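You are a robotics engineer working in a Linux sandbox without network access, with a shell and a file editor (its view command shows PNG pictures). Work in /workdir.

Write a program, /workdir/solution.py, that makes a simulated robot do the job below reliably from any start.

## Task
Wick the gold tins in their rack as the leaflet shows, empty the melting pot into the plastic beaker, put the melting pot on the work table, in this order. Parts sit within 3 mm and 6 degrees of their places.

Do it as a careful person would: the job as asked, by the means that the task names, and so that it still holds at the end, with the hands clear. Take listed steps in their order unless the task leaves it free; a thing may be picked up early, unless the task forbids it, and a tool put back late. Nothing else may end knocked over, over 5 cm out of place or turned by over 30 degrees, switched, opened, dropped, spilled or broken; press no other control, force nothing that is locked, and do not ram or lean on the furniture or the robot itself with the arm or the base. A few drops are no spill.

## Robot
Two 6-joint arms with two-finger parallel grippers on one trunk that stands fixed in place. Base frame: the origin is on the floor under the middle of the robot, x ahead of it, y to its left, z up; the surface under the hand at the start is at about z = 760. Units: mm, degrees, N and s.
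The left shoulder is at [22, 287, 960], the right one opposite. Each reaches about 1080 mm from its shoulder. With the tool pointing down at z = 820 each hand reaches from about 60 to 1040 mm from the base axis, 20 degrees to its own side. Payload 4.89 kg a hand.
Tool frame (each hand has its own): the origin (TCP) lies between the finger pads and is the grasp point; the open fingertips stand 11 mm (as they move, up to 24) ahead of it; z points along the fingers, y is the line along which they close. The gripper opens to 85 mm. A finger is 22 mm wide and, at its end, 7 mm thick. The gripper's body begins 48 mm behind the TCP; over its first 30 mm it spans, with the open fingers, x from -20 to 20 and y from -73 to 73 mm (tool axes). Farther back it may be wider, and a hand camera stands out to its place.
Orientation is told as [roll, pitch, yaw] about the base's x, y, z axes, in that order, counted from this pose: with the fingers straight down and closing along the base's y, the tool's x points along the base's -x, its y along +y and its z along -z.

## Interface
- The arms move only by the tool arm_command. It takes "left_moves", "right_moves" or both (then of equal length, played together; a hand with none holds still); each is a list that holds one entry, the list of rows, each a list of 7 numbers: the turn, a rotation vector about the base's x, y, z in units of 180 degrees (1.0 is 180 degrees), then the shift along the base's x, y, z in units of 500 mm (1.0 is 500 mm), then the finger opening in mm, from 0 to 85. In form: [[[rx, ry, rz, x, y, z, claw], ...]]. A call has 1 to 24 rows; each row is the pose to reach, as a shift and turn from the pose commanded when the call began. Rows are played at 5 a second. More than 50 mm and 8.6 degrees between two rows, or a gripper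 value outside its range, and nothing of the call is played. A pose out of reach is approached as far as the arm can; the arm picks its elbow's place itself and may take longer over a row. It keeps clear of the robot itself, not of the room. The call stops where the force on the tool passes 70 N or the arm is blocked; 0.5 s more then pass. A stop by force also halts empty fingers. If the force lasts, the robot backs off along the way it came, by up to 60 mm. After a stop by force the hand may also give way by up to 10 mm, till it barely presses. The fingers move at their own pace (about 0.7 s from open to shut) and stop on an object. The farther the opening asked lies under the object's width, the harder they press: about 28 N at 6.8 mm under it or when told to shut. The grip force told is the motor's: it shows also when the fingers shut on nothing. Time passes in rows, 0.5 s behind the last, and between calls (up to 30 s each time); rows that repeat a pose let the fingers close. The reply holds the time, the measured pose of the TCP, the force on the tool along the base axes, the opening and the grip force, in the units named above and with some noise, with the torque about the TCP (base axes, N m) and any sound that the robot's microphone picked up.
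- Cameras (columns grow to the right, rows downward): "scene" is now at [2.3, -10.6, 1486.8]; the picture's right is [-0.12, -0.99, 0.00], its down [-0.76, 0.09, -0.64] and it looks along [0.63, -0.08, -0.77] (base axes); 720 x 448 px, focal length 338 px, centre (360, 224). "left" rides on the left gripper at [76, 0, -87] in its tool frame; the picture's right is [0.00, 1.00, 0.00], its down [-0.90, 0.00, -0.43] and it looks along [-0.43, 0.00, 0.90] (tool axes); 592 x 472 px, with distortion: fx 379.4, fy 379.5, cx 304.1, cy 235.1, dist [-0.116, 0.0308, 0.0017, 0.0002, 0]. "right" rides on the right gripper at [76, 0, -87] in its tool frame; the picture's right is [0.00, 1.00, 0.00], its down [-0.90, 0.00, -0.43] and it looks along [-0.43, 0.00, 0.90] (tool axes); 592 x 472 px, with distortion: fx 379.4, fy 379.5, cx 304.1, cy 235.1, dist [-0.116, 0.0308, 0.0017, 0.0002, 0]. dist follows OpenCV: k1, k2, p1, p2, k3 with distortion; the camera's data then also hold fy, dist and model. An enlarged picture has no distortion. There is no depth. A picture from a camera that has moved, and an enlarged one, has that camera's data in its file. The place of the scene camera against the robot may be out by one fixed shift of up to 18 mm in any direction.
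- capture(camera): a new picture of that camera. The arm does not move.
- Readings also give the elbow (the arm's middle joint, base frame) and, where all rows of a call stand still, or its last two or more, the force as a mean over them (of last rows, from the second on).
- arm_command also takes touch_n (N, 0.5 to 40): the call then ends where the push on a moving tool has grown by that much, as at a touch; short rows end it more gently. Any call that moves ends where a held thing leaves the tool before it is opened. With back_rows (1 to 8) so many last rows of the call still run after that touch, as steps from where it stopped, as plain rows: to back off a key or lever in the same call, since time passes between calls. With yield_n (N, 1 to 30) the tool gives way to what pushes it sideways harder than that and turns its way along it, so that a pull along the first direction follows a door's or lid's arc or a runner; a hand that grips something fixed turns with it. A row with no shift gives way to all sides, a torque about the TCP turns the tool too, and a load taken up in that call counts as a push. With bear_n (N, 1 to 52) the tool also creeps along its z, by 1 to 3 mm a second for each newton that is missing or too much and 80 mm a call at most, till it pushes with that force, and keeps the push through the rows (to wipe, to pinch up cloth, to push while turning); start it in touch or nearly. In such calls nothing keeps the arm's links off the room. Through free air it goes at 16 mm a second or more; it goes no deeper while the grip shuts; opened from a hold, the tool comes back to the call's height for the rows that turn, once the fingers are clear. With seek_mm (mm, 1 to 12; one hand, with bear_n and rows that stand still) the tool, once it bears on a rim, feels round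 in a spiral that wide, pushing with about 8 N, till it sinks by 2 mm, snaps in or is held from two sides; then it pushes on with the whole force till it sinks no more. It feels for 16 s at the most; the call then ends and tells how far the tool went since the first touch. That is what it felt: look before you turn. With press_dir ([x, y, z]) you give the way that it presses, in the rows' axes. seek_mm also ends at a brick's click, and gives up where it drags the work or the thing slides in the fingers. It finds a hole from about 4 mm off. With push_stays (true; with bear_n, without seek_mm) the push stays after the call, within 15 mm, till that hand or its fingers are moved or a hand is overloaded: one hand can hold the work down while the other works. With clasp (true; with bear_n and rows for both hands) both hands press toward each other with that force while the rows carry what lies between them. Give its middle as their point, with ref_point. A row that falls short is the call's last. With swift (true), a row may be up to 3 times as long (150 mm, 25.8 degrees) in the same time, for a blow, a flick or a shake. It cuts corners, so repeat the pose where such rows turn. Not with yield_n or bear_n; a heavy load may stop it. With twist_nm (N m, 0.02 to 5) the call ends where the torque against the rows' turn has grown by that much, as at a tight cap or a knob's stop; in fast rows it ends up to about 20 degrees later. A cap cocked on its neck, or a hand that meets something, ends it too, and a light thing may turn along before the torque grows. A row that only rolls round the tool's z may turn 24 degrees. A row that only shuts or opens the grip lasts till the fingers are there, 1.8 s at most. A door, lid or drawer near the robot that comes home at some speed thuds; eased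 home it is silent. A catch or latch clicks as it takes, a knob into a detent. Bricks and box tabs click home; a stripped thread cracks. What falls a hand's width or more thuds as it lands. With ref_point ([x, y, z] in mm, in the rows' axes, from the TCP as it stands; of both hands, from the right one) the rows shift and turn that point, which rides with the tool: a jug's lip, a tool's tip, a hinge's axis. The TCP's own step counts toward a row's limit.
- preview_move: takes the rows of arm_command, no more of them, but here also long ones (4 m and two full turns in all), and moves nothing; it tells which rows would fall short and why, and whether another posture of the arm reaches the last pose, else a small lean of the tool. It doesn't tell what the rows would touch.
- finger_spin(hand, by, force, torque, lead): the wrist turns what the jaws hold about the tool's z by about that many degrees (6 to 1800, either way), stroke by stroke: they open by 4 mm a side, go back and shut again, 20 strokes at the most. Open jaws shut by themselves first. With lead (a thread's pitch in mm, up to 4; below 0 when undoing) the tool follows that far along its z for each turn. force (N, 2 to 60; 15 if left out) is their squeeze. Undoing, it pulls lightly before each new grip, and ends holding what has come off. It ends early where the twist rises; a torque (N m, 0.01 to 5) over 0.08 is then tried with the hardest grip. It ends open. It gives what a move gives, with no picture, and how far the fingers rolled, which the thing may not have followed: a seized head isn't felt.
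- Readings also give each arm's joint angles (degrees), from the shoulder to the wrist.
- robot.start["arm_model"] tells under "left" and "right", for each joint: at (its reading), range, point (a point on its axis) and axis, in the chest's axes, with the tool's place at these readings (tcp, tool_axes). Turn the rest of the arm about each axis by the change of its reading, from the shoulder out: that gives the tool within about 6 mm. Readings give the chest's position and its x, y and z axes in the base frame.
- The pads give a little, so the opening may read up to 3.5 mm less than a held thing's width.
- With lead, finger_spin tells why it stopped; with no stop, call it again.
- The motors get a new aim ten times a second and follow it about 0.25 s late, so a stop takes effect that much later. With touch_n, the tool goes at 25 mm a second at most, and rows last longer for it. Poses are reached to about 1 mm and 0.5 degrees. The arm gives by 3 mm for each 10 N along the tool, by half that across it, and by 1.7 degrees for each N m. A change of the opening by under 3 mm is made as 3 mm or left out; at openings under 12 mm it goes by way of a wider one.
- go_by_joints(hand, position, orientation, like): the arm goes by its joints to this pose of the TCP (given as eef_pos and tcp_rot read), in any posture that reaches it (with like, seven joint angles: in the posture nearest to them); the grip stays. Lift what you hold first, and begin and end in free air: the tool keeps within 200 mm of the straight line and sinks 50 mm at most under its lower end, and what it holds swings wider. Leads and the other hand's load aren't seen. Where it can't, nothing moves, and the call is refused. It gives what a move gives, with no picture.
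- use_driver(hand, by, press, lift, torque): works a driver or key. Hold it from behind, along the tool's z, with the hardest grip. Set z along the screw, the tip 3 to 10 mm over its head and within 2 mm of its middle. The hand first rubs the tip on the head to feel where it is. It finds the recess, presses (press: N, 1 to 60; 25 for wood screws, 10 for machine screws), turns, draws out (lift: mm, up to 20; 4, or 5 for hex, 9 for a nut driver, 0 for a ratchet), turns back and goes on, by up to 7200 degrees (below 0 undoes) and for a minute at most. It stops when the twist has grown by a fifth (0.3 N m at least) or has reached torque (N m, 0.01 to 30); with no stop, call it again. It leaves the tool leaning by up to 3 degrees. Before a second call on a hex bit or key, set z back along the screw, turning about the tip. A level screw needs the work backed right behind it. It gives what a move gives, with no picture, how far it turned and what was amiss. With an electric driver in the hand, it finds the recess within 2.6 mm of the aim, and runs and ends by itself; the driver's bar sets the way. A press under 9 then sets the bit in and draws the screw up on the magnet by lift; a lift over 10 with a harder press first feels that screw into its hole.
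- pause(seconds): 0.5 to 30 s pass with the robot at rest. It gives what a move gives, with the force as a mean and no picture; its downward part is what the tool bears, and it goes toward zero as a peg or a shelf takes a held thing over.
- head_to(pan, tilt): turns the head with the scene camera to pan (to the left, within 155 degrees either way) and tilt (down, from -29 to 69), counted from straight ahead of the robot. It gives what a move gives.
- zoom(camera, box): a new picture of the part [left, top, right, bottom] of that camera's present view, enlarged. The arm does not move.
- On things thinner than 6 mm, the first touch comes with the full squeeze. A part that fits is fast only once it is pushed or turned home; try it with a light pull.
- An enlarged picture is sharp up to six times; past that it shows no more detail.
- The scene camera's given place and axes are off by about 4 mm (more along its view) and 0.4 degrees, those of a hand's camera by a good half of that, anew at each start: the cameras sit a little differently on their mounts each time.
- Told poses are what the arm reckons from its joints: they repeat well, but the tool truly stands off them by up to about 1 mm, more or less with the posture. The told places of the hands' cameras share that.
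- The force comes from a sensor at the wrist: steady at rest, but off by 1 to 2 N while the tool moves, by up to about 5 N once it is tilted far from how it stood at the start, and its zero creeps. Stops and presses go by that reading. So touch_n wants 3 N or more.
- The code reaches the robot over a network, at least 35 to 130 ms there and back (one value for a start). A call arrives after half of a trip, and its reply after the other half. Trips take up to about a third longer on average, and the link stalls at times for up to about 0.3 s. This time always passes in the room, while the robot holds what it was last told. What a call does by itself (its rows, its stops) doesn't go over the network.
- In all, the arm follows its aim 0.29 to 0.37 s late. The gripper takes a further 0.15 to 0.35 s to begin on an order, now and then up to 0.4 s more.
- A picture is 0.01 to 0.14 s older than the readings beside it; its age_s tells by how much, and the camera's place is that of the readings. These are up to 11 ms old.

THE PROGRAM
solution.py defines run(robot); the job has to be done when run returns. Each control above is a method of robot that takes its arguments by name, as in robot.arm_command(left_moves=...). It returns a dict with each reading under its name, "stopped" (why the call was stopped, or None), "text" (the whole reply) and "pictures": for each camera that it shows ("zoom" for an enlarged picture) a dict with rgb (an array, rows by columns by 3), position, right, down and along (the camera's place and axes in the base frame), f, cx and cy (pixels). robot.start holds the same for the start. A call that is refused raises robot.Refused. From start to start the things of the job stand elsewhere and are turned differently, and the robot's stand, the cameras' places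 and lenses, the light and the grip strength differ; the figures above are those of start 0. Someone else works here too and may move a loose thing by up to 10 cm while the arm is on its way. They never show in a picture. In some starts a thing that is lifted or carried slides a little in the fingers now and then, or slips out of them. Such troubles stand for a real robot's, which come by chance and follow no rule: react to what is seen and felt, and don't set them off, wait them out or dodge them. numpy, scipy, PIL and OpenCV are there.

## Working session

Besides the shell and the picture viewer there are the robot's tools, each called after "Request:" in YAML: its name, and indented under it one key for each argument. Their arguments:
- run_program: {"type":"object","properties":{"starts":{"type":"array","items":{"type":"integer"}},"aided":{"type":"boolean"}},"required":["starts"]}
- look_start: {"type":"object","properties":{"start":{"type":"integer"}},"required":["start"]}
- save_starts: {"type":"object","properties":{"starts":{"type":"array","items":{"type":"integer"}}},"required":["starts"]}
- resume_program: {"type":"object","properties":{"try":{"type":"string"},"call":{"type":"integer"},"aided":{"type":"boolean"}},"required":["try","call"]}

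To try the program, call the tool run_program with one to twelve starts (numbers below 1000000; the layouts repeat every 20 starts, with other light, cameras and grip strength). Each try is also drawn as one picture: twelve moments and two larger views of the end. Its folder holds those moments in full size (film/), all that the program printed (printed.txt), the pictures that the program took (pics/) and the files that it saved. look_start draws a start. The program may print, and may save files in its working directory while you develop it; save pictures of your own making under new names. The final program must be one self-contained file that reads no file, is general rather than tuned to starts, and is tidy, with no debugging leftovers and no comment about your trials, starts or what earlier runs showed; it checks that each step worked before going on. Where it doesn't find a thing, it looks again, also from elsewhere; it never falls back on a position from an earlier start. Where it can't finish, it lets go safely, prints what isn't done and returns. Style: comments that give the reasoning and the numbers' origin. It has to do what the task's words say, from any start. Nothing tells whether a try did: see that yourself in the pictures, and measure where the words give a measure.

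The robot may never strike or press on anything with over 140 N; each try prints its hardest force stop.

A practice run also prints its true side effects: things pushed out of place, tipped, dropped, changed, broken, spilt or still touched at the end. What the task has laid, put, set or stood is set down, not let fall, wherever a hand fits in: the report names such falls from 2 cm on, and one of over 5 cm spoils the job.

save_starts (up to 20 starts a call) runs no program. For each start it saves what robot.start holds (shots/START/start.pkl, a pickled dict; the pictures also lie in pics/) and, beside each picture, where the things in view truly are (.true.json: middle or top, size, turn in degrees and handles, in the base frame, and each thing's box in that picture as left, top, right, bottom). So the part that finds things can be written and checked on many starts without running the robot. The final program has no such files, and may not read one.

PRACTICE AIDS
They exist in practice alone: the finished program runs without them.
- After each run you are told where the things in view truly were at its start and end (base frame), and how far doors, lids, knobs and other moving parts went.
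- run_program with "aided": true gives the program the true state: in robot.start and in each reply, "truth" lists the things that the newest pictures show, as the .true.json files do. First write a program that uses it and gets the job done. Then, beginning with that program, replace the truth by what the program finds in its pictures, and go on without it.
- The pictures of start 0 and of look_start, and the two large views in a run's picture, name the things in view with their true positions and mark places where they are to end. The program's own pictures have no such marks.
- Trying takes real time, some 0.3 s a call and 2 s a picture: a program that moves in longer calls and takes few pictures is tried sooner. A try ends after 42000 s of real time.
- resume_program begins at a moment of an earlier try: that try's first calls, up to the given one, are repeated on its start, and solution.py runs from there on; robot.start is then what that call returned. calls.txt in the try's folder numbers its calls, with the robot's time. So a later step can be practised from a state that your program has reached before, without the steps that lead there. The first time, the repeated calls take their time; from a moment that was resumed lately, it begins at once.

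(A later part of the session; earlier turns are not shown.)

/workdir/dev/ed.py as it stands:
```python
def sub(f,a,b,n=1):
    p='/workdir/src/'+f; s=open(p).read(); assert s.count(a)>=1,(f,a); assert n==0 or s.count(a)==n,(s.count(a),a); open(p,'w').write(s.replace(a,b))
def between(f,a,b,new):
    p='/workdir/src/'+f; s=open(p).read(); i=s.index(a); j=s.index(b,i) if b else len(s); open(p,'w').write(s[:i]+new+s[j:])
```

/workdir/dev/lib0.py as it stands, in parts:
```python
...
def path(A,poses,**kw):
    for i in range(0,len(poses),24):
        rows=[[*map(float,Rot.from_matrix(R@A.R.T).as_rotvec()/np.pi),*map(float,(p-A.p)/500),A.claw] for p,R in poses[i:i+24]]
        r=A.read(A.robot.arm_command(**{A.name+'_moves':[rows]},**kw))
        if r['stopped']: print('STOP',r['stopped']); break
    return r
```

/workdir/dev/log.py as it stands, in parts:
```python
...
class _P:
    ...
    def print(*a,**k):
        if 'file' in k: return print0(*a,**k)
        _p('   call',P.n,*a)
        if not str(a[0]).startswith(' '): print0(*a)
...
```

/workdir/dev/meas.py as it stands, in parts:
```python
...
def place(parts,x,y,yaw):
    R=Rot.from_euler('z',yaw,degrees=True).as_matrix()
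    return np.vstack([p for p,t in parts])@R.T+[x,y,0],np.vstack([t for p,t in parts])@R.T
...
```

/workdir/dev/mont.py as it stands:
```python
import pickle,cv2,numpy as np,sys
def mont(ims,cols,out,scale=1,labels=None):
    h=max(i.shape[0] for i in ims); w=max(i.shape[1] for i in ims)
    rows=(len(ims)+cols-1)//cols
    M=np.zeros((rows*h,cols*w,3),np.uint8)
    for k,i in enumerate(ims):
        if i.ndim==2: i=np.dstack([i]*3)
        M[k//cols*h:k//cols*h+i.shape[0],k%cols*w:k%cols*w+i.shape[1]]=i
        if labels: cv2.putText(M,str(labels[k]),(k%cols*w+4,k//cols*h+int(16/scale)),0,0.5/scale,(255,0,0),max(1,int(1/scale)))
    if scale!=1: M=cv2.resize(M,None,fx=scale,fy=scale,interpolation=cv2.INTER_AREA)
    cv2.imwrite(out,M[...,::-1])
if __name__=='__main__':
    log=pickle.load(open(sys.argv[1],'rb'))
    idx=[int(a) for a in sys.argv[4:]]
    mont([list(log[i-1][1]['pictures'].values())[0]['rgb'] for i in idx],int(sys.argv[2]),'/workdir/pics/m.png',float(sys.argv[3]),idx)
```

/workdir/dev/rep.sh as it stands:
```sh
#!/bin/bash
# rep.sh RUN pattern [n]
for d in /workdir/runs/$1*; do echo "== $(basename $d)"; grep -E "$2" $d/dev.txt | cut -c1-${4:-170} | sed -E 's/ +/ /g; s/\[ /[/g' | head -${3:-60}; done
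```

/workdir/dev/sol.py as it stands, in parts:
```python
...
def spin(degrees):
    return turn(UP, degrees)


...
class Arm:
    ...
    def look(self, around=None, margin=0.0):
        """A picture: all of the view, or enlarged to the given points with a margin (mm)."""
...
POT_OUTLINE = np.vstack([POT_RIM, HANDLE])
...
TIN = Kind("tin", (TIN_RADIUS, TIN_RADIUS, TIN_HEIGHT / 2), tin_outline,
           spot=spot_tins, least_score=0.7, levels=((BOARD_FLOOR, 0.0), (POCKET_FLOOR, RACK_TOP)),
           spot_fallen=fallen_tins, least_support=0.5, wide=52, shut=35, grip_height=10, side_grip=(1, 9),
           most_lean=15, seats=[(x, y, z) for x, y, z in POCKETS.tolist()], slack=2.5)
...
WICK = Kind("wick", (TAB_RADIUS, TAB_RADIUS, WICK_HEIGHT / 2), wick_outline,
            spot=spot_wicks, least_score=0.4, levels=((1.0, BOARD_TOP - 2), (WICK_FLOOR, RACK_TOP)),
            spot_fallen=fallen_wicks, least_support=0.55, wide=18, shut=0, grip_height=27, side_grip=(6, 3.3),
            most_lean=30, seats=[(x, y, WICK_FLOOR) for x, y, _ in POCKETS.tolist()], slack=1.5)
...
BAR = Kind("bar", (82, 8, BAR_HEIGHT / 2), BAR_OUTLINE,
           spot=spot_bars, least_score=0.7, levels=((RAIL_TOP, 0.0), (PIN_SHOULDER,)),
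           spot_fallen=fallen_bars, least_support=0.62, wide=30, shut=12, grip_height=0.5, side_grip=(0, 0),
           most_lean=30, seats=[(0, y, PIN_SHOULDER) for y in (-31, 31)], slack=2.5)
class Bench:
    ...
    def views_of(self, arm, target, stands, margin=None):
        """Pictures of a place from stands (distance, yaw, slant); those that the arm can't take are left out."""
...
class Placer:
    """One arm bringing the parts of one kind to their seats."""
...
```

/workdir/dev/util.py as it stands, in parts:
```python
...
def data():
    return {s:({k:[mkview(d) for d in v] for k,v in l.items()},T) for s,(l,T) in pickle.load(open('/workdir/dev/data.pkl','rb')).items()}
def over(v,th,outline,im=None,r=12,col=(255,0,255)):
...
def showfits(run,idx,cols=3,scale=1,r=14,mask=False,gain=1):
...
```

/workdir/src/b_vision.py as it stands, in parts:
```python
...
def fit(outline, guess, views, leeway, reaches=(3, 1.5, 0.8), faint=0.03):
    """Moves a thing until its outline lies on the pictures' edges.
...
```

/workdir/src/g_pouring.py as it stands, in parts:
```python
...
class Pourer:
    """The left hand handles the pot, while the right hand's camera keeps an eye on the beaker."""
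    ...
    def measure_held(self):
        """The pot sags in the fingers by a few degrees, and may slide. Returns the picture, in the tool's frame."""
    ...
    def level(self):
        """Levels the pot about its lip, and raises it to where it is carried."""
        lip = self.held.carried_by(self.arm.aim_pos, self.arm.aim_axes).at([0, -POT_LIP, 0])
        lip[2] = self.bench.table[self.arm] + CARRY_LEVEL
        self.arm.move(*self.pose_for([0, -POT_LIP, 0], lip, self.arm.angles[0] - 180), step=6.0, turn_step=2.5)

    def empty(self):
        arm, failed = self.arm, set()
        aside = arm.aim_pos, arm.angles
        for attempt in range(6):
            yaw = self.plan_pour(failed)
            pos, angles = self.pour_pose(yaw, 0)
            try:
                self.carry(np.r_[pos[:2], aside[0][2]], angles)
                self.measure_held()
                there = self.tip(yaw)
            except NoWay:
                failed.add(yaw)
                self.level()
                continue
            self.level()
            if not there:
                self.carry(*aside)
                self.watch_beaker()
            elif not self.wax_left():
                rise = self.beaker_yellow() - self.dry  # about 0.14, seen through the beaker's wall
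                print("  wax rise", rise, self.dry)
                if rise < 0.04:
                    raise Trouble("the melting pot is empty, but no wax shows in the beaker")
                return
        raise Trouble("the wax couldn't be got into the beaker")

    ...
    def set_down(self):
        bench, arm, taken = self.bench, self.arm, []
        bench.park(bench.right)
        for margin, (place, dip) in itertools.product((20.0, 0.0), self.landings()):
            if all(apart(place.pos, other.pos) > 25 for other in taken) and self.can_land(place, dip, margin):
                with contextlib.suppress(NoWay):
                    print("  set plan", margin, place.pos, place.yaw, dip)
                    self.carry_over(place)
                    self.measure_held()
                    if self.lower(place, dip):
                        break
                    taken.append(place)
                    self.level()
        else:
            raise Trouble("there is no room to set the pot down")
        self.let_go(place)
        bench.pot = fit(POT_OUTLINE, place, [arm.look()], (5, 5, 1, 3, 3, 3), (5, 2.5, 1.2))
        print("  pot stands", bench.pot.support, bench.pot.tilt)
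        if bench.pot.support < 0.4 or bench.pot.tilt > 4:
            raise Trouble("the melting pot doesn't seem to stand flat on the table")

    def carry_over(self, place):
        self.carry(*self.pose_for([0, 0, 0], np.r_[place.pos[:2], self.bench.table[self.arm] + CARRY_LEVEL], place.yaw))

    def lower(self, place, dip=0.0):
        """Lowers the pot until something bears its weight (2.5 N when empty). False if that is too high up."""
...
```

```bash
cd /workdir/dev; cat > /tmp/e2.py <<'E'
import sys; sys.path.insert(0,'/workdir/dev')
from ed import *
f='g_pouring.py'
sub(f,'''        bench.pot = fit(POT_OUTLINE, place, [arm.look()], (5, 5, 1, 3, 3, 3), (5, 2.5, 1.2))
''','''        views = [arm.look()] + bench.views_of(arm, place.pos, [(330, place.yaw - side, 35) for side in (15, 50)])
        bench.pot = fit(POT_OUTLINE, place, views, (5, 5, 1, 3, 3, 3), (5, 2.5, 1.2))
''')
sub(f,'''        self.level()
        self.carry_over(self.origin)
        self.lower(self.origin)
''','''        self.level()
        self.carry_over(self.origin)
        with contextlib.suppress(Lost):
            self.measure_held()
        self.lower(self.origin)
''')
E
python3 /tmp/e2.py; cat > exp8.py <<'E'


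# ---- dev: stale beliefs (as if someone had moved the thing)
_run8=run
def run(robot):
    rng=np.random.default_rng(int(abs(robot.start['left_eef_pos'][0]*10))+SEED); n={}
    def shift(thing,lo=40,hi=100):
        d=spin(rng.uniform(0,360))[:,0]*rng.uniform(lo,hi); thing.pos=thing.pos+d; thing.axes=spin(rng.uniform(-12,12))@thing.axes; return d.round()
    when={k:(rng.integers(0,len(k.seats)),rng.integers(0,len(k.seats))) for k in (TIN,WICK,BAR)}
    bring=Placer.bring
    def bring2(s,thing,seat=None):
        i=n[s.kind]=n.get(s.kind,-1)+1
        if i==when[s.kind][0]: print("  FAULT",s.kind.name,shift(thing))
        if i==when[s.kind][1]: print("  FAULT rack",s.kind.name,shift(s.bench.rack))
        return bring(s,thing,seat)
    Placer.bring=bring2
    take=Pourer.take
    def take2(s):
        if 'p' not in n:
            n['p']=1; s.bench.pot=copy.copy(s.bench.pot); print("  FAULT pot",shift(s.bench.pot,20,70)); print("  FAULT beaker",shift(s.bench.beaker))
        return take(s)
    Pourer.take=take2
    _run8(robot)
SEED=0
E
cd ..; ./build.sh dev/exp8.py dev/log.py; grep -n "class Thing" -A32 src/b_vision.py
```

```text
125:class Thing:
126-    """Where a thing is: the middle of its foot, and its axes."""
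127-
128-    def __init__(self, pos, axes=None, support=0.0):
129-        self.pos = np.array(pos, float)
130-        self.axes = np.eye(3) if axes is None else axes
131-        self.support = support  # the share of its outline that the pictures bear out
132-
133-    @property
134-    def yaw(self):
135-        return heading(self.axes[:, 0])
136-
137-    @property
138-    def tilt(self):
139-        return float(np.degrees(np.arccos(np.clip(self.axes[2, 2], -1, 1))))
140-
141-    def at(self, points):
142-        return np.asarray(points, float) @ self.axes.T + self.pos
143-
144-    def seen_from(self, pos, axes):
145-        return Thing((self.pos - pos) @ axes, axes.T @ self.axes, self.support)
146-
147-    def carried_by(self, pos, axes):
148-        return Thing(pos + axes @ self.pos, axes @ self.axes, self.support)
149-
150-
151-def outline_scores(views, grid, outline, foot, yaws=(0,), faint=0.012):
152-    """For each yaw, a map of how well a level outline fits the edges with the thing's foot at that height."""
153-    levels = [(outline[outline[:, 2] == z], [edge_map(view, grid, foot + z, faint) for view in views])
154-              for z in np.unique(outline[:, 2])]
155-    levels = [(part, np.sum(maps, 0)) for part, maps in levels]
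156-    scores = []
157-    for yaw in yaws:
```

Request:
run_program:
  starts: [201,204,207,210,213,218]
  aided: true

```text
start 201: the program ran to its end; ended at 367 s after 175 calls; force stops 0; side effects: none; picture: runs/032_start201/film.png
truly, at the start (base frame, mm): wicking rack middle [647.0, 95.0, 790.0], turned 89.0 degrees; gold tealight tin middle [611.0, 324.0, 773.0], turned -95.0 degrees; gold tealight tin middle [605.0, 253.0, 773.0], turned -95.0 degrees; gold tealight tin middle [538.0, 313.0, 773.0], turned -79.0 degrees; gold tealight tin middle [525.0, 251.0, 773.0], turned -136.0 degrees; tabbed wick middle [461.0, -204.0, 780.0], turned 43.0 degrees; tabbed wick middle [517.0, -111.0, 784.0], turned -88.0 degrees; tabbed wick middle [462.0, -66.0, 780.0], turned -106.0 degrees; tabbed wick middle [461.0, -127.0, 780.0], turned -45.0 degrees; wick bar middle [578.0, -131.0, 779.0], turned -88.0 degrees; wick bar middle [628.0, -129.0, 779.0], turned -88.0 degrees; melting pot middle [882.0, 424.0, 864.0], turned -109.0 degrees; plastic beaker middle [794.0, 250.0, 816.0], turned 132.0 degrees; work table top [865.0, -222.0, 760.0], turned -90.0 degrees; wick board middle [573.0, -131.0, 767.0], turned -88.0 degrees
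truly, at the end (base frame, mm): wicking rack middle [647.0, 95.0, 790.0], turned 89.0 degrees; gold tealight tin middle [678.0, 125.0, 781.0], turned -95.0 degrees; gold tealight tin middle [677.0, 63.0, 781.0], turned -49.0 degrees; gold tealight tin middle [617.0, 127.0, 781.0], turned -93.0 degrees; gold tealight tin middle [615.0, 65.0, 781.0], turned -150.0 degrees; tabbed wick middle [461.0, -204.0, 780.0], turned 43.0 degrees; tabbed wick middle [461.0, -127.0, 780.0], turned -45.0 degrees; wick bar middle [578.0, -131.0, 779.0], turned -88.0 degrees; wick bar middle [628.0, -129.0, 779.0], turned -88.0 degrees; melting pot middle [882.0, 424.0, 864.0], turned -109.0 degrees; plastic beaker middle [794.0, 250.0, 816.0], turned 132.0 degrees; work table top [865.0, -222.0, 760.0], turned -90.0 degrees; wicking leaflet middle [601.0, -476.0, 893.0], turned -85.0 degrees
truly, parts that move: power strip switch turns from -12 (shut) to 12 (open) degrees: 12 at the start, 12 to 12 on the way, 12 at the end; heat dial turns from 0 (shut) to 180 (open) degrees: 0 at the start, 0 to 0 on the way, 0 at the end
Stopped, as the rack can't be made out. Not done: standing the wicks and laying the bars, emptying the melting pot, putting the melting pot on the table.

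start 204: the program ran to its end; ended at 975 s after 475 calls; force stops 0; side effects: none; picture: runs/032_start204/film.png
truly, at the start (base frame, mm): wicking rack middle [606.0, -53.0, 790.0], turned 13.0 degrees; gold tealight tin middle [596.0, 174.0, 773.0], turned -98.0 degrees; gold tealight tin middle [590.0, 117.0, 773.0], turned 67.0 degrees; gold tealight tin middle [525.0, 184.0, 773.0], turned -98.0 degrees; gold tealight tin middle [507.0, 123.0, 773.0], turned 129.0 degrees; tabbed wick middle [457.0, -176.0, 780.0], turned -158.0 degrees; tabbed wick middle [459.0, -235.0, 780.0], turned -1.0 degrees; tabbed wick middle [644.0, -156.0, 780.0], turned 9.0 degrees; tabbed wick middle [456.0, -290.0, 780.0], turned -114.0 degrees; wick bar middle [555.0, -235.0, 779.0], turned -90.0 degrees; wick bar middle [605.0, -235.0, 779.0], turned -90.0 degrees; melting pot middle [876.0, 326.0, 864.0], turned -106.0 degrees; plastic beaker middle [733.0, 152.0, 805.0], turned 167.0 degrees; work table top [865.0, -323.0, 760.0], turned -90.0 degrees; wick board middle [550.0, -235.0, 767.0], turned -90.0 degrees; wicking leaflet middle [573.0, -568.0, 893.0], turned -98.0 degrees
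truly, at the end (base frame, mm): wicking rack middle [606.0, -53.0, 790.0], turned 13.0 degrees; gold tealight tin middle [568.0, -30.0, 781.0], turned -172.0 degrees; gold tealight tin middle [583.0, -90.0, 781.0], turned 52.0 degrees; gold tealight tin middle [630.0, -16.0, 781.0], turned -102.0 degrees; gold tealight tin middle [644.0, -76.0, 781.0], turned 129.0 degrees; tabbed wick middle [629.0, -16.0, 793.0], turned -158.0 degrees; tabbed wick middle [643.0, -77.0, 793.0], turned 86.0 degrees; tabbed wick middle [568.0, -29.0, 793.0], turned 9.0 degrees; tabbed wick middle [583.0, -91.0, 793.0], turned -114.0 degrees; wick bar middle [612.0, -83.0, 800.0], turned 13.0 degrees; wick bar middle [599.0, -23.0, 800.0], turned 13.0 degrees; melting pot middle [658.0, -250.0, 792.0], turned -100.0 degrees; plastic beaker middle [733.0, 152.0, 805.0], turned 167.0 degrees; work table top [865.0, -323.0, 760.0], turned -90.0 degrees; wicking leaflet middle [573.0, -568.0, 893.0], turned -98.0 degrees
truly, parts that move: power strip switch turns from -12 (shut) to 12 (open) degrees: 12 at the start, 12 to 12 on the way, 12 at the end; heat dial turns from 0 (shut) to 180 (open) degrees: 0 at the start, 0 to 0 on the way, 0 at the end
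The tins are wicked, the wax is in the beaker and the melting pot stands on the table.

start 207: the program ran to its end; ended at 803 s after 427 calls; force stops 0; side effects: none; picture: runs/032_start207/film.png
truly, at the start (base frame, mm): wicking rack middle [577.0, 39.0, 790.0], turned -86.0 degrees; gold tealight tin middle [511.0, 260.0, 773.0], turned -90.0 degrees; gold tealight tin middle [511.0, 188.0, 773.0], turned -90.0 degrees; gold tealight tin middle [439.0, 261.0, 773.0], turned -90.0 degrees; gold tealight tin middle [428.0, 202.0, 773.0], turned 88.0 degrees; tabbed wick middle [445.0, -119.0, 784.0], turned -90.0 degrees; tabbed wick middle [588.0, -158.0, 780.0], turned 18.0 degrees; tabbed wick middle [445.0, -207.0, 784.0], turned -90.0 degrees; tabbed wick middle [460.0, -83.0, 780.0], turned 103.0 degrees; wick bar middle [505.0, -185.0, 779.0], turned -90.0 degrees; wick bar middle [555.0, -185.0, 779.0], turned -90.0 degrees; melting pot middle [819.0, 370.0, 864.0], turned -110.0 degrees; plastic beaker middle [742.0, 174.0, 816.0], turned 115.0 degrees; work table top [815.0, -272.0, 760.0], turned -90.0 degrees; wick board middle [500.0, -185.0, 767.0], turned -90.0 degrees
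truly, at the end (base frame, mm): wicking rack middle [577.0, 39.0, 790.0], turned -86.0 degrees; gold tealight tin middle [605.0, 72.0, 781.0], turned -90.0 degrees; gold tealight tin middle [610.0, 10.0, 781.0], turned -45.0 degrees; gold tealight tin middle [544.0, 68.0, 781.0], turned -90.0 degrees; gold tealight tin middle [548.0, 6.0, 781.0], turned 163.0 degrees; tabbed wick middle [610.0, 10.0, 793.0], turned 18.0 degrees; tabbed wick middle [548.0, 6.0, 793.0], turned -90.0 degrees; wick bar middle [546.0, 36.0, 800.0], turned -86.0 degrees; wick bar middle [608.0, 41.0, 800.0], turned -86.0 degrees; melting pot middle [611.0, -114.0, 792.0], turned -90.0 degrees; plastic beaker middle [742.0, 174.0, 816.0], turned 115.0 degrees; work table top [815.0, -272.0, 760.0], turned -90.0 degrees; wicking leaflet middle [584.0, -506.0, 893.0], turned -92.0 degrees; power strip switch middle [658.0, 511.0, 790.0], turned to 12.0 degrees (shut -12.0, open 12.0)
truly, parts that move: power strip switch turns from -12 (shut) to 12 (open) degrees: 12 at the start, 12 to 12 on the way, 12 at the end; heat dial turns from 0 (shut) to 180 (open) degrees: 0 at the start, 0 to 0 on the way, 0 at the end
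The tins are wicked, the wax is in the beaker and the melting pot stands on the table.

start 210: the program ran to its end; ended at 878 s after 454 calls; force stops 0; side effects: none; picture: runs/032_start210/film.png
truly, at the start (base frame, mm): wicking rack middle [541.0, 11.0, 790.0], turned -6.0 degrees; gold tealight tin middle [557.0, 264.0, 773.0], turned -91.0 degrees; gold tealight tin middle [556.0, 192.0, 773.0], turned -91.0 degrees; gold tealight tin middle [486.0, 265.0, 773.0], turned -91.0 degrees; gold tealight tin middle [502.0, 177.0, 773.0], turned -177.0 degrees; tabbed wick middle [408.0, -113.0, 780.0], turned -42.0 degrees; tabbed wick middle [419.0, -232.0, 780.0], turned -135.0 degrees; tabbed wick middle [476.0, -200.0, 784.0], turned -87.0 degrees; tabbed wick middle [407.0, -288.0, 780.0], turned -35.0 degrees; wick bar middle [535.0, -175.0, 779.0], turned -87.0 degrees; wick bar middle [585.0, -172.0, 779.0], turned -87.0 degrees; melting pot middle [820.0, 378.0, 864.0], turned -107.0 degrees; plastic beaker middle [673.0, 162.0, 816.0], turned 164.0 degrees; work table top [815.0, -272.0, 760.0], turned -90.0 degrees; tin board middle [521.0, 229.0, 764.0], turned -91.0 degrees; wick board middle [530.0, -175.0, 767.0], turned -87.0 degrees
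truly, at the end (base frame, mm): wicking rack middle [541.0, 11.0, 790.0], turned -6.0 degrees; gold tealight tin middle [575.0, 38.0, 781.0], turned -16.0 degrees; gold tealight tin middle [507.0, -17.0, 781.0], turned -90.0 degrees; gold tealight tin middle [513.0, 45.0, 781.0], turned -90.0 degrees; gold tealight tin middle [569.0, -23.0, 781.0], turned -179.0 degrees; tabbed wick middle [568.0, -24.0, 793.0], turned -135.0 degrees; tabbed wick middle [506.0, -17.0, 793.0], turned -36.0 degrees; wick bar middle [545.0, 41.0, 800.0], turned -6.0 degrees; wick bar middle [538.0, -20.0, 800.0], turned 174.0 degrees; melting pot middle [695.0, -84.0, 792.0], turned -70.0 degrees; plastic beaker middle [673.0, 162.0, 816.0], turned 164.0 degrees; work table top [815.0, -272.0, 760.0], turned -90.0 degrees; wicking leaflet middle [599.0, -523.0, 893.0], turned -92.0 degrees; power strip switch middle [652.0, 510.0, 790.0], turned to 12.0 degrees (shut -12.0, open 12.0)
truly, parts that move: power strip switch turns from -12 (shut) to 12 (open) degrees: 12 at the start, 12 to 12 on the way, 12 at the end; heat dial turns from 0 (shut) to 180 (open) degrees: 0 at the start, 0 to 0 on the way, 0 at the end
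The tins are wicked, the wax is in the beaker and the melting pot stands on the table.

start 213: the program ran to its end; ended at 927 s after 474 calls; force stops 0; side effects: none; picture: runs/032_start213/film.png
truly, at the start (base frame, mm): wicking rack middle [530.0, -109.0, 790.0], turned -101.0 degrees; gold tealight tin middle [512.0, 129.0, 773.0], turned -88.0 degrees; gold tealight tin middle [514.0, 57.0, 773.0], turned -88.0 degrees; gold tealight tin middle [440.0, 127.0, 773.0], turned -88.0 degrees; gold tealight tin middle [448.0, 36.0, 773.0], turned 90.0 degrees; tabbed wick middle [432.0, -248.0, 784.0], turned -89.0 degrees; tabbed wick middle [592.0, -250.0, 780.0], turned -139.0 degrees; tabbed wick middle [432.0, -336.0, 784.0], turned -89.0 degrees; tabbed wick middle [594.0, -396.0, 780.0], turned 102.0 degrees; wick bar middle [492.0, -314.0, 779.0], turned -89.0 degrees; wick bar middle [542.0, -313.0, 779.0], turned -89.0 degrees; melting pot middle [824.0, 224.0, 864.0], turned -108.0 degrees; plastic beaker middle [691.0, 26.0, 805.0], turned 139.0 degrees; work table top [815.0, -423.0, 760.0], turned -90.0 degrees; wick board middle [487.0, -314.0, 767.0], turned -89.0 degrees
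truly, at the end (base frame, mm): wicking rack middle [530.0, -109.0, 790.0], turned -101.0 degrees; gold tealight tin middle [567.0, -84.0, 781.0], turned -88.0 degrees; gold tealight tin middle [494.0, -133.0, 781.0], turned -58.0 degrees; gold tealight tin middle [506.0, -73.0, 781.0], turned -88.0 degrees; gold tealight tin middle [555.0, -145.0, 781.0], turned 90.0 degrees; tabbed wick middle [567.0, -85.0, 793.0], turned -89.0 degrees; tabbed wick middle [555.0, -145.0, 793.0], turned -89.0 degrees; wick bar middle [561.0, -116.0, 800.0], turned -101.0 degrees; wick bar middle [500.0, -104.0, 800.0], turned -101.0 degrees; melting pot middle [593.0, -302.0, 792.0], turned -100.0 degrees; plastic beaker middle [691.0, 26.0, 805.0], turned 139.0 degrees; work table top [815.0, -423.0, 760.0], turned -90.0 degrees; wicking leaflet middle [615.0, -664.0, 893.0], turned -88.0 degrees; wick board middle [487.0, -314.0, 767.0], turned -89.0 degrees; power strip switch middle [660.0, 361.0, 790.0], turned to 12.0 degrees (shut -12.0, open 12.0); empty tealight tin middle [799.0, 478.0, 870.0], turned -107.0 degrees
truly, parts that move: power strip switch turns from -12 (shut) to 12 (open) degrees: 12 at the start, 12 to 12 on the way, 12 at the end; heat dial turns from 0 (shut) to 180 (open) degrees: 0 at the start, 0 to 0 on the way, 0 at the end
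The tins are wicked, the wax is in the beaker and the melting pot stands on the table.

start 218: the program ran to its end; ended at 897 s after 446 calls; force stops 0; side effects: none; picture: runs/032_start218/film.png
truly, at the start (base frame, mm): wicking rack middle [509.0, 33.0, 790.0], turned -91.0 degrees; gold tealight tin middle [540.0, 260.0, 773.0], turned -88.0 degrees; gold tealight tin middle [543.0, 188.0, 773.0], turned -88.0 degrees; gold tealight tin middle [482.0, 274.0, 773.0], turned 3.0 degrees; gold tealight tin middle [471.0, 185.0, 773.0], turned -88.0 degrees; tabbed wick middle [409.0, -205.0, 780.0], turned -153.0 degrees; tabbed wick middle [475.0, -82.0, 780.0], turned -86.0 degrees; tabbed wick middle [594.0, -129.0, 780.0], turned -135.0 degrees; tabbed wick middle [445.0, -251.0, 784.0], turned -90.0 degrees; wick bar middle [505.0, -185.0, 779.0], turned -90.0 degrees; wick bar middle [555.0, -185.0, 779.0], turned -90.0 degrees; melting pot middle [813.0, 381.0, 864.0], turned -105.0 degrees; plastic beaker middle [678.0, 152.0, 805.0], turned -115.0 degrees; work table top [815.0, -272.0, 760.0], turned -90.0 degrees; wick board middle [500.0, -185.0, 767.0], turned -90.0 degrees; tin board middle [505.0, 222.0, 764.0], turned -88.0 degrees
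truly, at the end (base frame, mm): wicking rack middle [509.0, 33.0, 790.0], turned -91.0 degrees; gold tealight tin middle [479.0, 64.0, 781.0], turned -105.0 degrees; gold tealight tin middle [478.0, 3.0, 781.0], turned -88.0 degrees; gold tealight tin middle [541.0, 64.0, 781.0], turned -72.0 degrees; gold tealight tin middle [539.0, 2.0, 781.0], turned 151.0 degrees; tabbed wick middle [539.0, 2.0, 793.0], turned -153.0 degrees; wick bar middle [540.0, 33.0, 800.0], turned -91.0 degrees; wick bar middle [478.0, 34.0, 800.0], turned -90.0 degrees; melting pot middle [628.0, -101.0, 792.0], turned -75.0 degrees; plastic beaker middle [678.0, 152.0, 805.0], turned -115.0 degrees; work table top [815.0, -272.0, 760.0], turned -90.0 degrees; wicking leaflet middle [605.0, -530.0, 893.0], turned -87.0 degrees; power strip switch middle [642.0, 507.0, 790.0], turned to 12.0 degrees (shut -12.0, open 12.0)
truly, parts that move: power strip switch turns from -12 (shut) to 12 (open) degrees: 12 at the start, 12 to 12 on the way, 12 at the end
The tins are wicked, the wax is in the beaker and the melting pot stands on the table.
```

```bash
cd /workdir; dev/rep.sh 032_start201 "(FAULT| rack |lost|Stopped|doubt| put )" 70 150; dev/rep.sh 032_start2[01][4703] "(FAULT|lost|doubt|STOP| beaker |stays)" 30 110
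```

```text
== 032_start201
 call 19 rack [646.4 94.64 759.45] 88.7 0.95
 call 31 rack [646.81 94.92 759.48] 88.7 0.9
 call 38 put tin tool [-0.18 -0.6 ] high -0.2 [0.5 0.3 0.2] 37.2 9.2 [60. -0.9 -0.6] True
 call 42 rack [646.63 94.83 759.1 ] 88.6 0.89
 call 51 rack [647.09 94.8 759. ] 88.7 0.95
 call 58 put tin tool [-0.37 0.41] high 0.5 [0.4 0.6 0.7] 36.9 5.9 [45. -0.9 -0.3] True
 call 62 rack [646.58 94.6 759.29] 88.7 0.9
 call 63 FAULT tin [59. 29. 0.]
 call 63 FAULT rack tin [-73. 3. 0.]
 call 65 lost a tin has been moved [669.4 352.6 866.3]
 call 68 rack [646.63 94.62 759.08] 88.7 0.93
 call 84 rack [646.54 94.59 759.49] 88.7 0.95
 call 91 put tin tool [-0.16 -0.39] high -0.2 [0.5 0.3 0.6] 37.6 12.4 [60. -0.5 -0.5] True
 call 95 rack [646.47 95.01 759.33] 88.7 0.91
 call 104 rack [646.61 94.72 759.11] 88.7 0.92
 call 111 put tin tool [-0.22 -0.57] high 0.3 [0.3 0.3 0.4] 37.2 6.0 [45. -0.6 -0.6] True
 call 115 rack [646.66 94.69 759.38] 88.7 0.89
 call 139 rack [646.64 95.11 759.44] 88.7 0.91
 call 146 put wick tool [0.18 1.26] high 0.3 [-0.2 0. 0.4] 2.4 29.7 [0. -0.1 0.5] True
 call 150 rack [646.83 95.19 759.44] 88.7 0.88
 call 159 rack [646.63 95.04 759.41] 88.6 0.91
 call 166 put wick tool [0.37 0.34] high 0.2 [-0.1 0. 0.4] 2.4 28.9 [-0. 0.7 0.5] True
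 call 170 rack [646.6 95.14 759.35] 88.7 0.91
 call 171 FAULT wick [53. -83. 0.]
 call 171 FAULT rack wick [84. 48. 0.]
 call 173 lost a wick has been moved [506.2 -203.3 881.2]
 call 174 Stopped, as the rack can't be made out. Not done: standing the wicks and laying the bars, emptying the melting pot, putting the melting po
== 032_start204
 call 23 beaker left [734. 152. 852.] [732.9 152. 852.5] 1 0.76
 call 23 FAULT tin [90. -34. 0.]
 call 25 lost a tin has been moved [681.7 82.5 866.5]
 call 76 FAULT rack tin [-35. 83. 0.]
 call 174 FAULT wick [59. 53. 0.]
 call 174 FAULT rack wick [-68. 67. 0.]
 call 176 lost a wick has been moved [516.7 -182.1 881. ]
 call 194 t405 STOP stopped in row 7 (right hand): the held thing left the tool; the commanded pose is now t
 call 194 lost the right hand lost its load [582.5 -126.9 884.2]
 call 236 t526 STOP stopped in row 8 (right hand): the held thing left the tool; the commanded pose is now t
 call 236 lost the right hand lost its load [508.7 121.6 884.9]
 call 331 FAULT bar [-37. 37. 0.]
 call 331 FAULT rack bar [19. -36. 0.]
 call 333 lost a bar has been moved [518.9 -197.7 869.7]
 call 396 beaker right [733. 152. 852.] [732.8 151.8 850.6] 1 0.7
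 call 397 FAULT pot [-7. -59. 0.]
 call 397 FAULT beaker [92. -15. 0.]
571 t841 beaker_stays beaker_outline [825.21 136.27 850.61] d [0.12 0.01 0. ] rot [0. 0. 0.] s0.38
 call 418 stays 0.14744807859785025 [0.12462054 0.01012803 0. ]
 call 424 beaker right [825. 136. 851.] [826.2 137.3 850. ] 12 0.22
 call 434 beaker right [733. 152. 851.] [732.2 151.7 851.2] 1 0.73
591 t876 beaker_stays beaker_outline [732.23 151.21 851.25] d [-0. -0.45 0. ] rot [0. 0. 0.] s0.68
 call 440 stays 0.7349945445913728 [-0.00467538 -0.45448558 0. ]
592 t882 beaker_stays beaker_outline [732.2 151.29 851.25] d [-0.04 -0.38 0. ] rot [0. 0. 0.] s0.68
 call 443 stays 0.7406615465168596 [-0.03575202 -0.3769661 0. ]
 call 474 The tins are wicked, the wax is in the beaker and the melting pot stands on the table.
== 032_start207
 call 23 beaker left [744. 174. 861.] [741.8 174.5 862.1] 1 0.7
 call 43 FAULT tin [-32. 30. 0.]
 call 45 lost a tin has been moved [392.8 222.6 867. ]
 call 56 FAULT rack tin [-62. 2. 0.]
 call 134 FAULT rack wick [49. 84. 0.]
 call 197 FAULT wick [56. 45. 0.]
 call 199 lost a wick has been moved [499.9 -162.6 884.8]
 call 242 FAULT rack bar [-69. 26. 0.]
 call 277 FAULT bar [-81. -45. 0.]
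 call 279 lost a bar has been moved [424.6 -230. 868.7]
 call 346 beaker right [742. 174. 862.] [741.7 173.5 861.7] 1 0.76
 call 347 FAULT pot [-23. 2. 0.]
 call 347 FAULT beaker [14. 87. 0.]
462 t672 beaker_stays beaker_outline [755.66 260.71 861.74] d [-0.03 0.24 0. ] rot [0. 0. 0.] s0.36
 call 368 stays -0.03195508348121393 [-0.03464119 0.24409353 0. ]
 call 374 beaker right [756. 260. 862.] [753.7 261.5 859.1] 11 0.06
 call 384 beaker right [742. 175. 861.] [741.9 173.4 861.6] 1 0.76
505 t706 beaker_stays beaker_outline [741.72 173.33 861.56] d [-0.17 -0.08 0. ] rot [0. 0. 0.] s0.67
 call 390 stays 0.8107636165628576 [-0.16690149 -0.07880328 0. ]
506 t712 beaker_stays beaker_outline [741.73 173.35 861.56] d [-0.16 -0.05 0. ] rot [0. 0. 0.] s0.65
 call 393 stays 0.8146687893409931 [-0.1603347 -0.05369501 0. ]
 call 426 The tins are wicked, the wax is in the beaker and the melting pot stands on the table.
== 032_start210
 call 23 beaker left [674. 162. 860.] [672.6 161.9 862.3] 1 0.72
 call 63 FAULT tin [68. -41. 0.]
 call 65 lost a tin has been moved [619.5 230.5 867.2]
 call 76 FAULT rack tin [2. -73. 0.]
 call 154 FAULT wick [40. 5. 0.]
 call 156 lost a wick has been moved [516.7 -195.2 885.4]
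 call 187 FAULT rack wick [84. -30. 0.]
 call 194 t396 STOP stopped in row 6 (right hand): the held thing left the tool; the commanded pose is now t
 call 194 lost the right hand lost its load [547.7 -134. 883.6]
 call 299 FAULT bar [-7. -64. 0.]
 call 299 FAULT rack bar [-30. 80. 0.]
 call 302 lost a bar has been moved [580.1 -226.7 870.7]
 call 369 beaker right [673. 162. 862.] [673.5 160.4 862.5] 2 0.67
 call 370 FAULT pot [-15. -41. 0.]
 call 370 FAULT beaker [-85. 31. 0.]
449 t738 beaker_stays beaker_outline [589.4 190.5 862.51] d [0.65 -1.17 0. ] rot [0. 0. 0.] s0.24
 call 392 stays 0.008450832574350375 [0.64610797 -1.16878405 0. ]
 call 399 beaker right [589. 192. 863.] [588.5 191.8 860. ] 10 0.03
 call 411 beaker right [674. 162. 861.] [673.5 160.3 862.7] 1 0.69
478 t784 beaker_stays beaker_outline [673.45 160.09 862.7 ] d [-0.03 -0.21 0. ] rot [0. 0. 0.] s0.69
 call 417 stays 0.724654216169696 [-0.0332561 -0.21071553 0. ]
479 t789 beaker_stays beaker_outline [673.4 160. 862.7] d [-0.09 -0.3 0. ] rot [0. 0. 0.] s0.64
 call 420 stays 0.7327976602469826 [-0.08623585 -0.30268434 0. ]
 call 453 The tins are wicked, the wax is in the beaker and the melting pot stands on the table.
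== 032_start213
 call 23 beaker left [690. 25. 850.] [689.7 26.8 850.9] 1 0.68
 call 23 FAULT tin [58. -14. 0.]
 call 25 lost a tin has been moved [505.9 21.8 866.2]
 call 62 lost there is no tin between the fingers [513.5 57.3 866.3]
 call 73 FAULT rack tin [92. 18. 0.]
 call 151 FAULT wick [-62. -68. 0.]
 call 153 lost a wick has been moved [370.3 -316.3 885.6]
 call 204 FAULT rack wick [32. -79. 0.]
 call 260 FAULT bar [40. 40. 0.]
 call 262 lost a bar has been moved [582.5 -274. 868.7]
 call 285 FAULT rack bar [-67. 37. 0.]
 call 360 beaker right [690. 27. 851.] [690.4 25.2 850.9] 1 0.71
 call 361 FAULT pot [30. -34. 0.]
 call 361 FAULT beaker [83. 16. 0.]
489 t706 beaker_stays beaker_outline [774.2 40.93 850.95] d [0.94 0.18 0. ] rot [0. 0. 0.] s0.44
 call 380 stays 0.062375352374173944 [0.93851639 0.1847013 0. ]
 call 386 beaker right [773. 41. 851.] [771.8 41.3 852.4] 12 0.13
 call 398 beaker right [691. 25. 852.] [690.4 25.3 851.4] 1 0.73
532 t747 beaker_stays beaker_outline [690.13 24.61 851.38] d [-0.31 -0.71 0. ] rot [0. 0. 0.] s0.59
 call 404 stays 0.7356503604557578 [-0.31466427 -0.71286919 0. ]
533 t753 beaker_stays beaker_outline [690.14 24.67 851.38] d [-0.3 -0.66 0. ] rot [0. 0. 0.] s0.59
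 call 407 stays 0.7280903389930863 [-0.30008445 -0.66174633 0. ]
 call 425 lost the melting pot isn't in the hand as it should be
 call 473 The tins are wicked, the wax is in the beaker and the melting pot stands on the table.
```

```bash
cd /workdir; grep -n "call 407" -A75 runs/032_start213/dev.txt | cut -c1-170 | sed -E 's/ +/ /g' | grep -v "measure_held POT_RIM" | head -40; grep "measure_held POT_RIM" runs/032_start213/dev.txt | cut -c1-150 | sed -E 's/ +/ /g' | awk 'NR%3==0' | head -30; cat dev/util.py
```

```text
367: call 407 stays 0.7280903389930863 [-0.30008445 -0.66174633 0. ]
392- call 417 pot held [40.1 1.1 99.6] [182.9 71.2 -0.8] 0.51875 32.9
393- call 418 wax rise 0.15631504729390144 0.056145112961530685
394- call 419 plans 72 [(88, [639.0, -311.0], -5, 0), (87, [639.0, -311.0], -10, 0), (85, [636.0, -299.0], -5, 0)]
395- call 422 set plan 20.0 [ 638.84580986 -311.02780744 822.54693639] -9.999999999999998 0
420- call 425 pot held [41. 0.5 96.2] [185.2 71.5 -1.5] 0.46875 32.9
421- call 425 lost the melting pot isn't in the hand as it should be
465 t706 measure_held POT_RIM [44.55 0.21 99.85] d [-0.63 -0.25 -0.19] rot [ 2.9 -0.6 -0. ] s0.70
468 t706 measure_held POT_RIM [ 34.68 2.36 104.56] d [-0.26 1.9 0.32] rot [ 1. 1.3 -0. ] s0.36
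471 t706 measure_held POT_RIM [ 17.19 0.63 108.43] d [ 0.09 0.17 -0.36] rot [-0.1 -2.3 0. ] s0.48
474 t706 measure_held POT_RIM [ 43.35 0.45 101.64] d [ 1.19 -0. -6.27] rot [-0.8 1.5 -0. ] s0.59
477 t706 measure_held POT_RIM [ 33.01 -0.06 108.75] d [ 1.89 -0.52 -3.01] rot [ 0.5 -1.4 0. ] s0.44
480 t706 measure_held POT_RIM [ 12.48 1.06 112.67] d [ 2.4 0.6 -3.05] rot [-0.1 -1.2 0. ] s0.42
483 t706 measure_held POT_RIM [ 55.26 1.43 107.28] d [-0.1 0.98 -1.05] rot [-0.8 -1.3 0. ] s0.33
486 t706 measure_held POT_RIM [ 28.17 -0.31 112.57] d [ 1.56 -0.77 -6.55] rot [ 0.2 -1.9 0. ] s0.44
508 t747 measure_held POT_RIM [44.39 -0.13 99.77] d [-0.16 -0.34 -0.08] rot [-0.1 -0.2 -0. ] s0.68
511 t747 measure_held POT_RIM [ 32.12 1.98 110.02] d [-2.22 1.77 6.04] rot [0.2 2. 0. ] s0.31
514 t747 measure_held POT_RIM [ 15.28 -1.3 111.87] d [-1.26 -1.51 3.44] rot [-0.2 -2.1 0. ] s0.48
517 t747 measure_held POT_RIM [ 41.34 -1.25 103.72] d [-0.15 -1.18 -3.98] rot [ 2.6 1.4 -0. ] s0.56
520 t747 measure_held POT_RIM [ 32.82 -1.37 109.3 ] d [ 2.35 -1.3 -2.17] rot [-0.3 -1. -0. ] s0.46
523 t747 measure_held POT_RIM [ 9.5 -1.43 118.83] d [-0. -1.36 3.51] rot [-0. -0.8 0. ] s0.45
526 t747 measure_held POT_RIM [ 54.18 0.29 108.48] d [-0.44 0.65 0.27] rot [-0.7 -0.4 0. ] s0.43
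529 t747 measure_held POT_RIM [ 27.24 -1.7 114.13] d [ 1.33 -1.34 -4.69] rot [-0.9 -1.5 -0. ] s0.42
534 t791 measure_held POT_RIM [43.56 -1.05 97.94] d [-0.83 -0.91 -1.83] rot [-0.4 -0.5 -0. ] s0.49
537 t791 measure_held POT_RIM [37.2 1.5 99.54] d [ 3.02 1.63 -4.35] rot [-0.9 0.2 0. ] s0.47
540 t791 measure_held POT_RIM [ 17.21 -1.9 106.8 ] d [ 0.8 -1.77 -1.51] rot [-0.1 -1.2 -0. ] s0.38
543 t791 measure_held POT_RIM [ 40.71 -0.85 109.73] d [-0.61 -0.44 2.1 ] rot [-0. 0.5 0. ] s0.48
546 t791 measure_held POT_RIM [ 31.79 -0.62 106.88] d [ 1.48 -0.21 -4.49] rot [ 0.3 -0.7 0. ] s0.42
549 t791 measure_held POT_RIM [ 10.48 -2.12 111.38] d [ 1.12 -1.71 -3.82] rot [-0.1 -1.9 -0. ] s0.36
552 t791 measure_held POT_RIM [ 52.36 1.14 115.08] d [-2.07 1.82 6.92] rot [-0.4 1.6 -0. ] s0.41
555 t791 measure_held POT_RIM [ 25.6 -4.34 118.17] d [-0.15 -3.65 -0.54] rot [ 0.2 -0.1 -0. ] s0.42
558 t808 measure_held POT_RIM [41.01 0.49 96.16] d [ 0.91 -0.57 -3.48] rot [-2.4 -0.3 0. ] s0.47
561 t808 measure_held POT_RIM [ 30.61 1.93 105.33] d [0.68 0.88 2.03] rot [ 0.3 0.9 -0. ] s0.47
564 t808 measure_held POT_RIM [ 12.96 0.96 103.32] d [ 0.64 -0.09 -3.68] rot [ 0.1 -2.4 0. ] s0.36
567 t808 measure_held POT_RIM [ 36.27 2.57 112.05] d [-0.43 1.21 4.68] rot [-2.4 1.3 -0. ] s0.39
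570 t808 measure_held POT_RIM [ 27.71 1.65 106.89] d [ 1.96 0.29 -3.75] rot [-0.3 0.8 0. ] s0.39
573 t808 measure_held POT_RIM [ 3.49 1.4 116.87] d [-1.54 0.04 3.26] rot [-0. 0.6 -0. ] s0.30
import pickle,glob,numpy as np,cv2,sol
from sol import *
from mont import mont
np.set_printoptions(precision=2,suppress=True,linewidth=170)
def mkview(d):
    v=View.__new__(View); v.__dict__.update(d); v.cache={}; return v
def loadlog(f):
    log,T=pickle.load(open(f,'rb'))
    return {k:[mkview(d) for d in v] for k,v in log.items()},T
def tr(T,n): return [t for k,t in T.items() if k[0]==n]
def show(ims,cols,scale=1,labels=None): mont(ims,cols,'/workdir/pics/m.png',scale,labels)
def dots(v,P,im=None,col=(255,0,255),r=12):
    im=v.rgb.copy() if im is None else im
    for u in v.project(np.reshape(P,(-1,3))): cv2.circle(im,tuple(np.clip(u*16,-1e5,1e5).round().astype(int).tolist()),r,col,-1,cv2.LINE_AA,4)
    return im
def data():
    return {s:({k:[mkview(d) for d in v] for k,v in l.items()},T) for s,(l,T) in pickle.load(open('/workdir/dev/data.pkl','rb')).items()}
def over(v,th,outline,im=None,r=12,col=(255,0,255)):
    rows=outline((v.eye-th.pos)@th.axes) if callable(outline) else outline
    return dots(v,th.at(rows[:,:3]),im,col,r)
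def crop(v,im,P,m,size=300):
    u=v.project(P); h=m*pixels_per_mm(v,P); M=np.array([[size/2/h,0,size/2-u[0]*size/2/h],[0,size/2/h,size/2-u[1]*size/2/h]])
    return cv2.warpAffine(im,M,(size,size),flags=cv2.INTER_CUBIC)
def resid(v,th,outline,reach=1.0,faint=.03):
    rows=outline((v.eye-th.pos)@th.axes) if callable(outline) else outline
    P=th.at(rows[:,:3]); e,a,vis,f=edges_near(v,P,rows[:,3:6]@th.axes.T,rows[:,6],reach,faint)
    r=((e-v.project(P))*a).sum(1)/pixels_per_mm(v,th.pos); r[~f]=np.nan; return rows,r
def fits(run):
    out=[]
    for who,name,vs,g,r in pickle.load(open(glob.glob(f'/workdir/runs/{run}/fits.pkl')[0],'rb')):
        G,R=Thing.__new__(Thing),Thing.__new__(Thing); G.__dict__=g; R.__dict__=r
        out.append((who,getattr(sol,name,None),[mkview(v) for v in vs],G,R))
    return out
def showfits(run,idx,cols=3,scale=1,r=14,mask=False,gain=1):
    F=fits(run); ims=[]
    for i in idx:
        who,o,vs,g,t=F[i]
        for v in vs[:2]:
            im=np.clip(v.rgb*float(gain),0,255).astype(np.uint8)
            if mask: im[cv2.Canny((open_view(v)*255).astype(np.uint8),50,100)>0]=(0,255,0)
            ims.append(over(v,t,o,im,r=r))
    show(ims,cols,scale)
```

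```bash
cd /workdir/dev; grep -n "pot held" ../runs/032_start213/dev.txt | cut -c1-140; python3 -c "
from util import *
showfits('032_start213',[465,508,534,558],2,1,r=14,mask=True)"
```

```text
307:   call 374   pot held [ 45.2   0.5 100. ] [180.   67.1   0.1] 0.83125 33.6
333:   call 379   pot held [44.5  0.2 99.8] [177.3  67.6   1.2] 0.7 33.6
363:   call 403   pot held [44.4 -0.1 99.8] [177.4  67.8   1.2] 0.68125 33.6
392:   call 417   pot held [40.1  1.1 99.6] [182.9  71.2  -0.8] 0.51875 32.9
420:   call 425   pot held [41.   0.5 96.2] [185.2  71.5  -1.5] 0.46875 32.9
446:   call 430   pot held [ 43.3   0.9 112.2] [183.4  71.2  -0.9] 0.39375 32.5
453:   call 451   pot held [46.2  1.6 99.6] [180.   66.3   0.2] 0.81875 33.6
457:   call 458   pot held [46.1  1.6 99.6] [180.3  66.3   0.1] 0.78125 33.6
```

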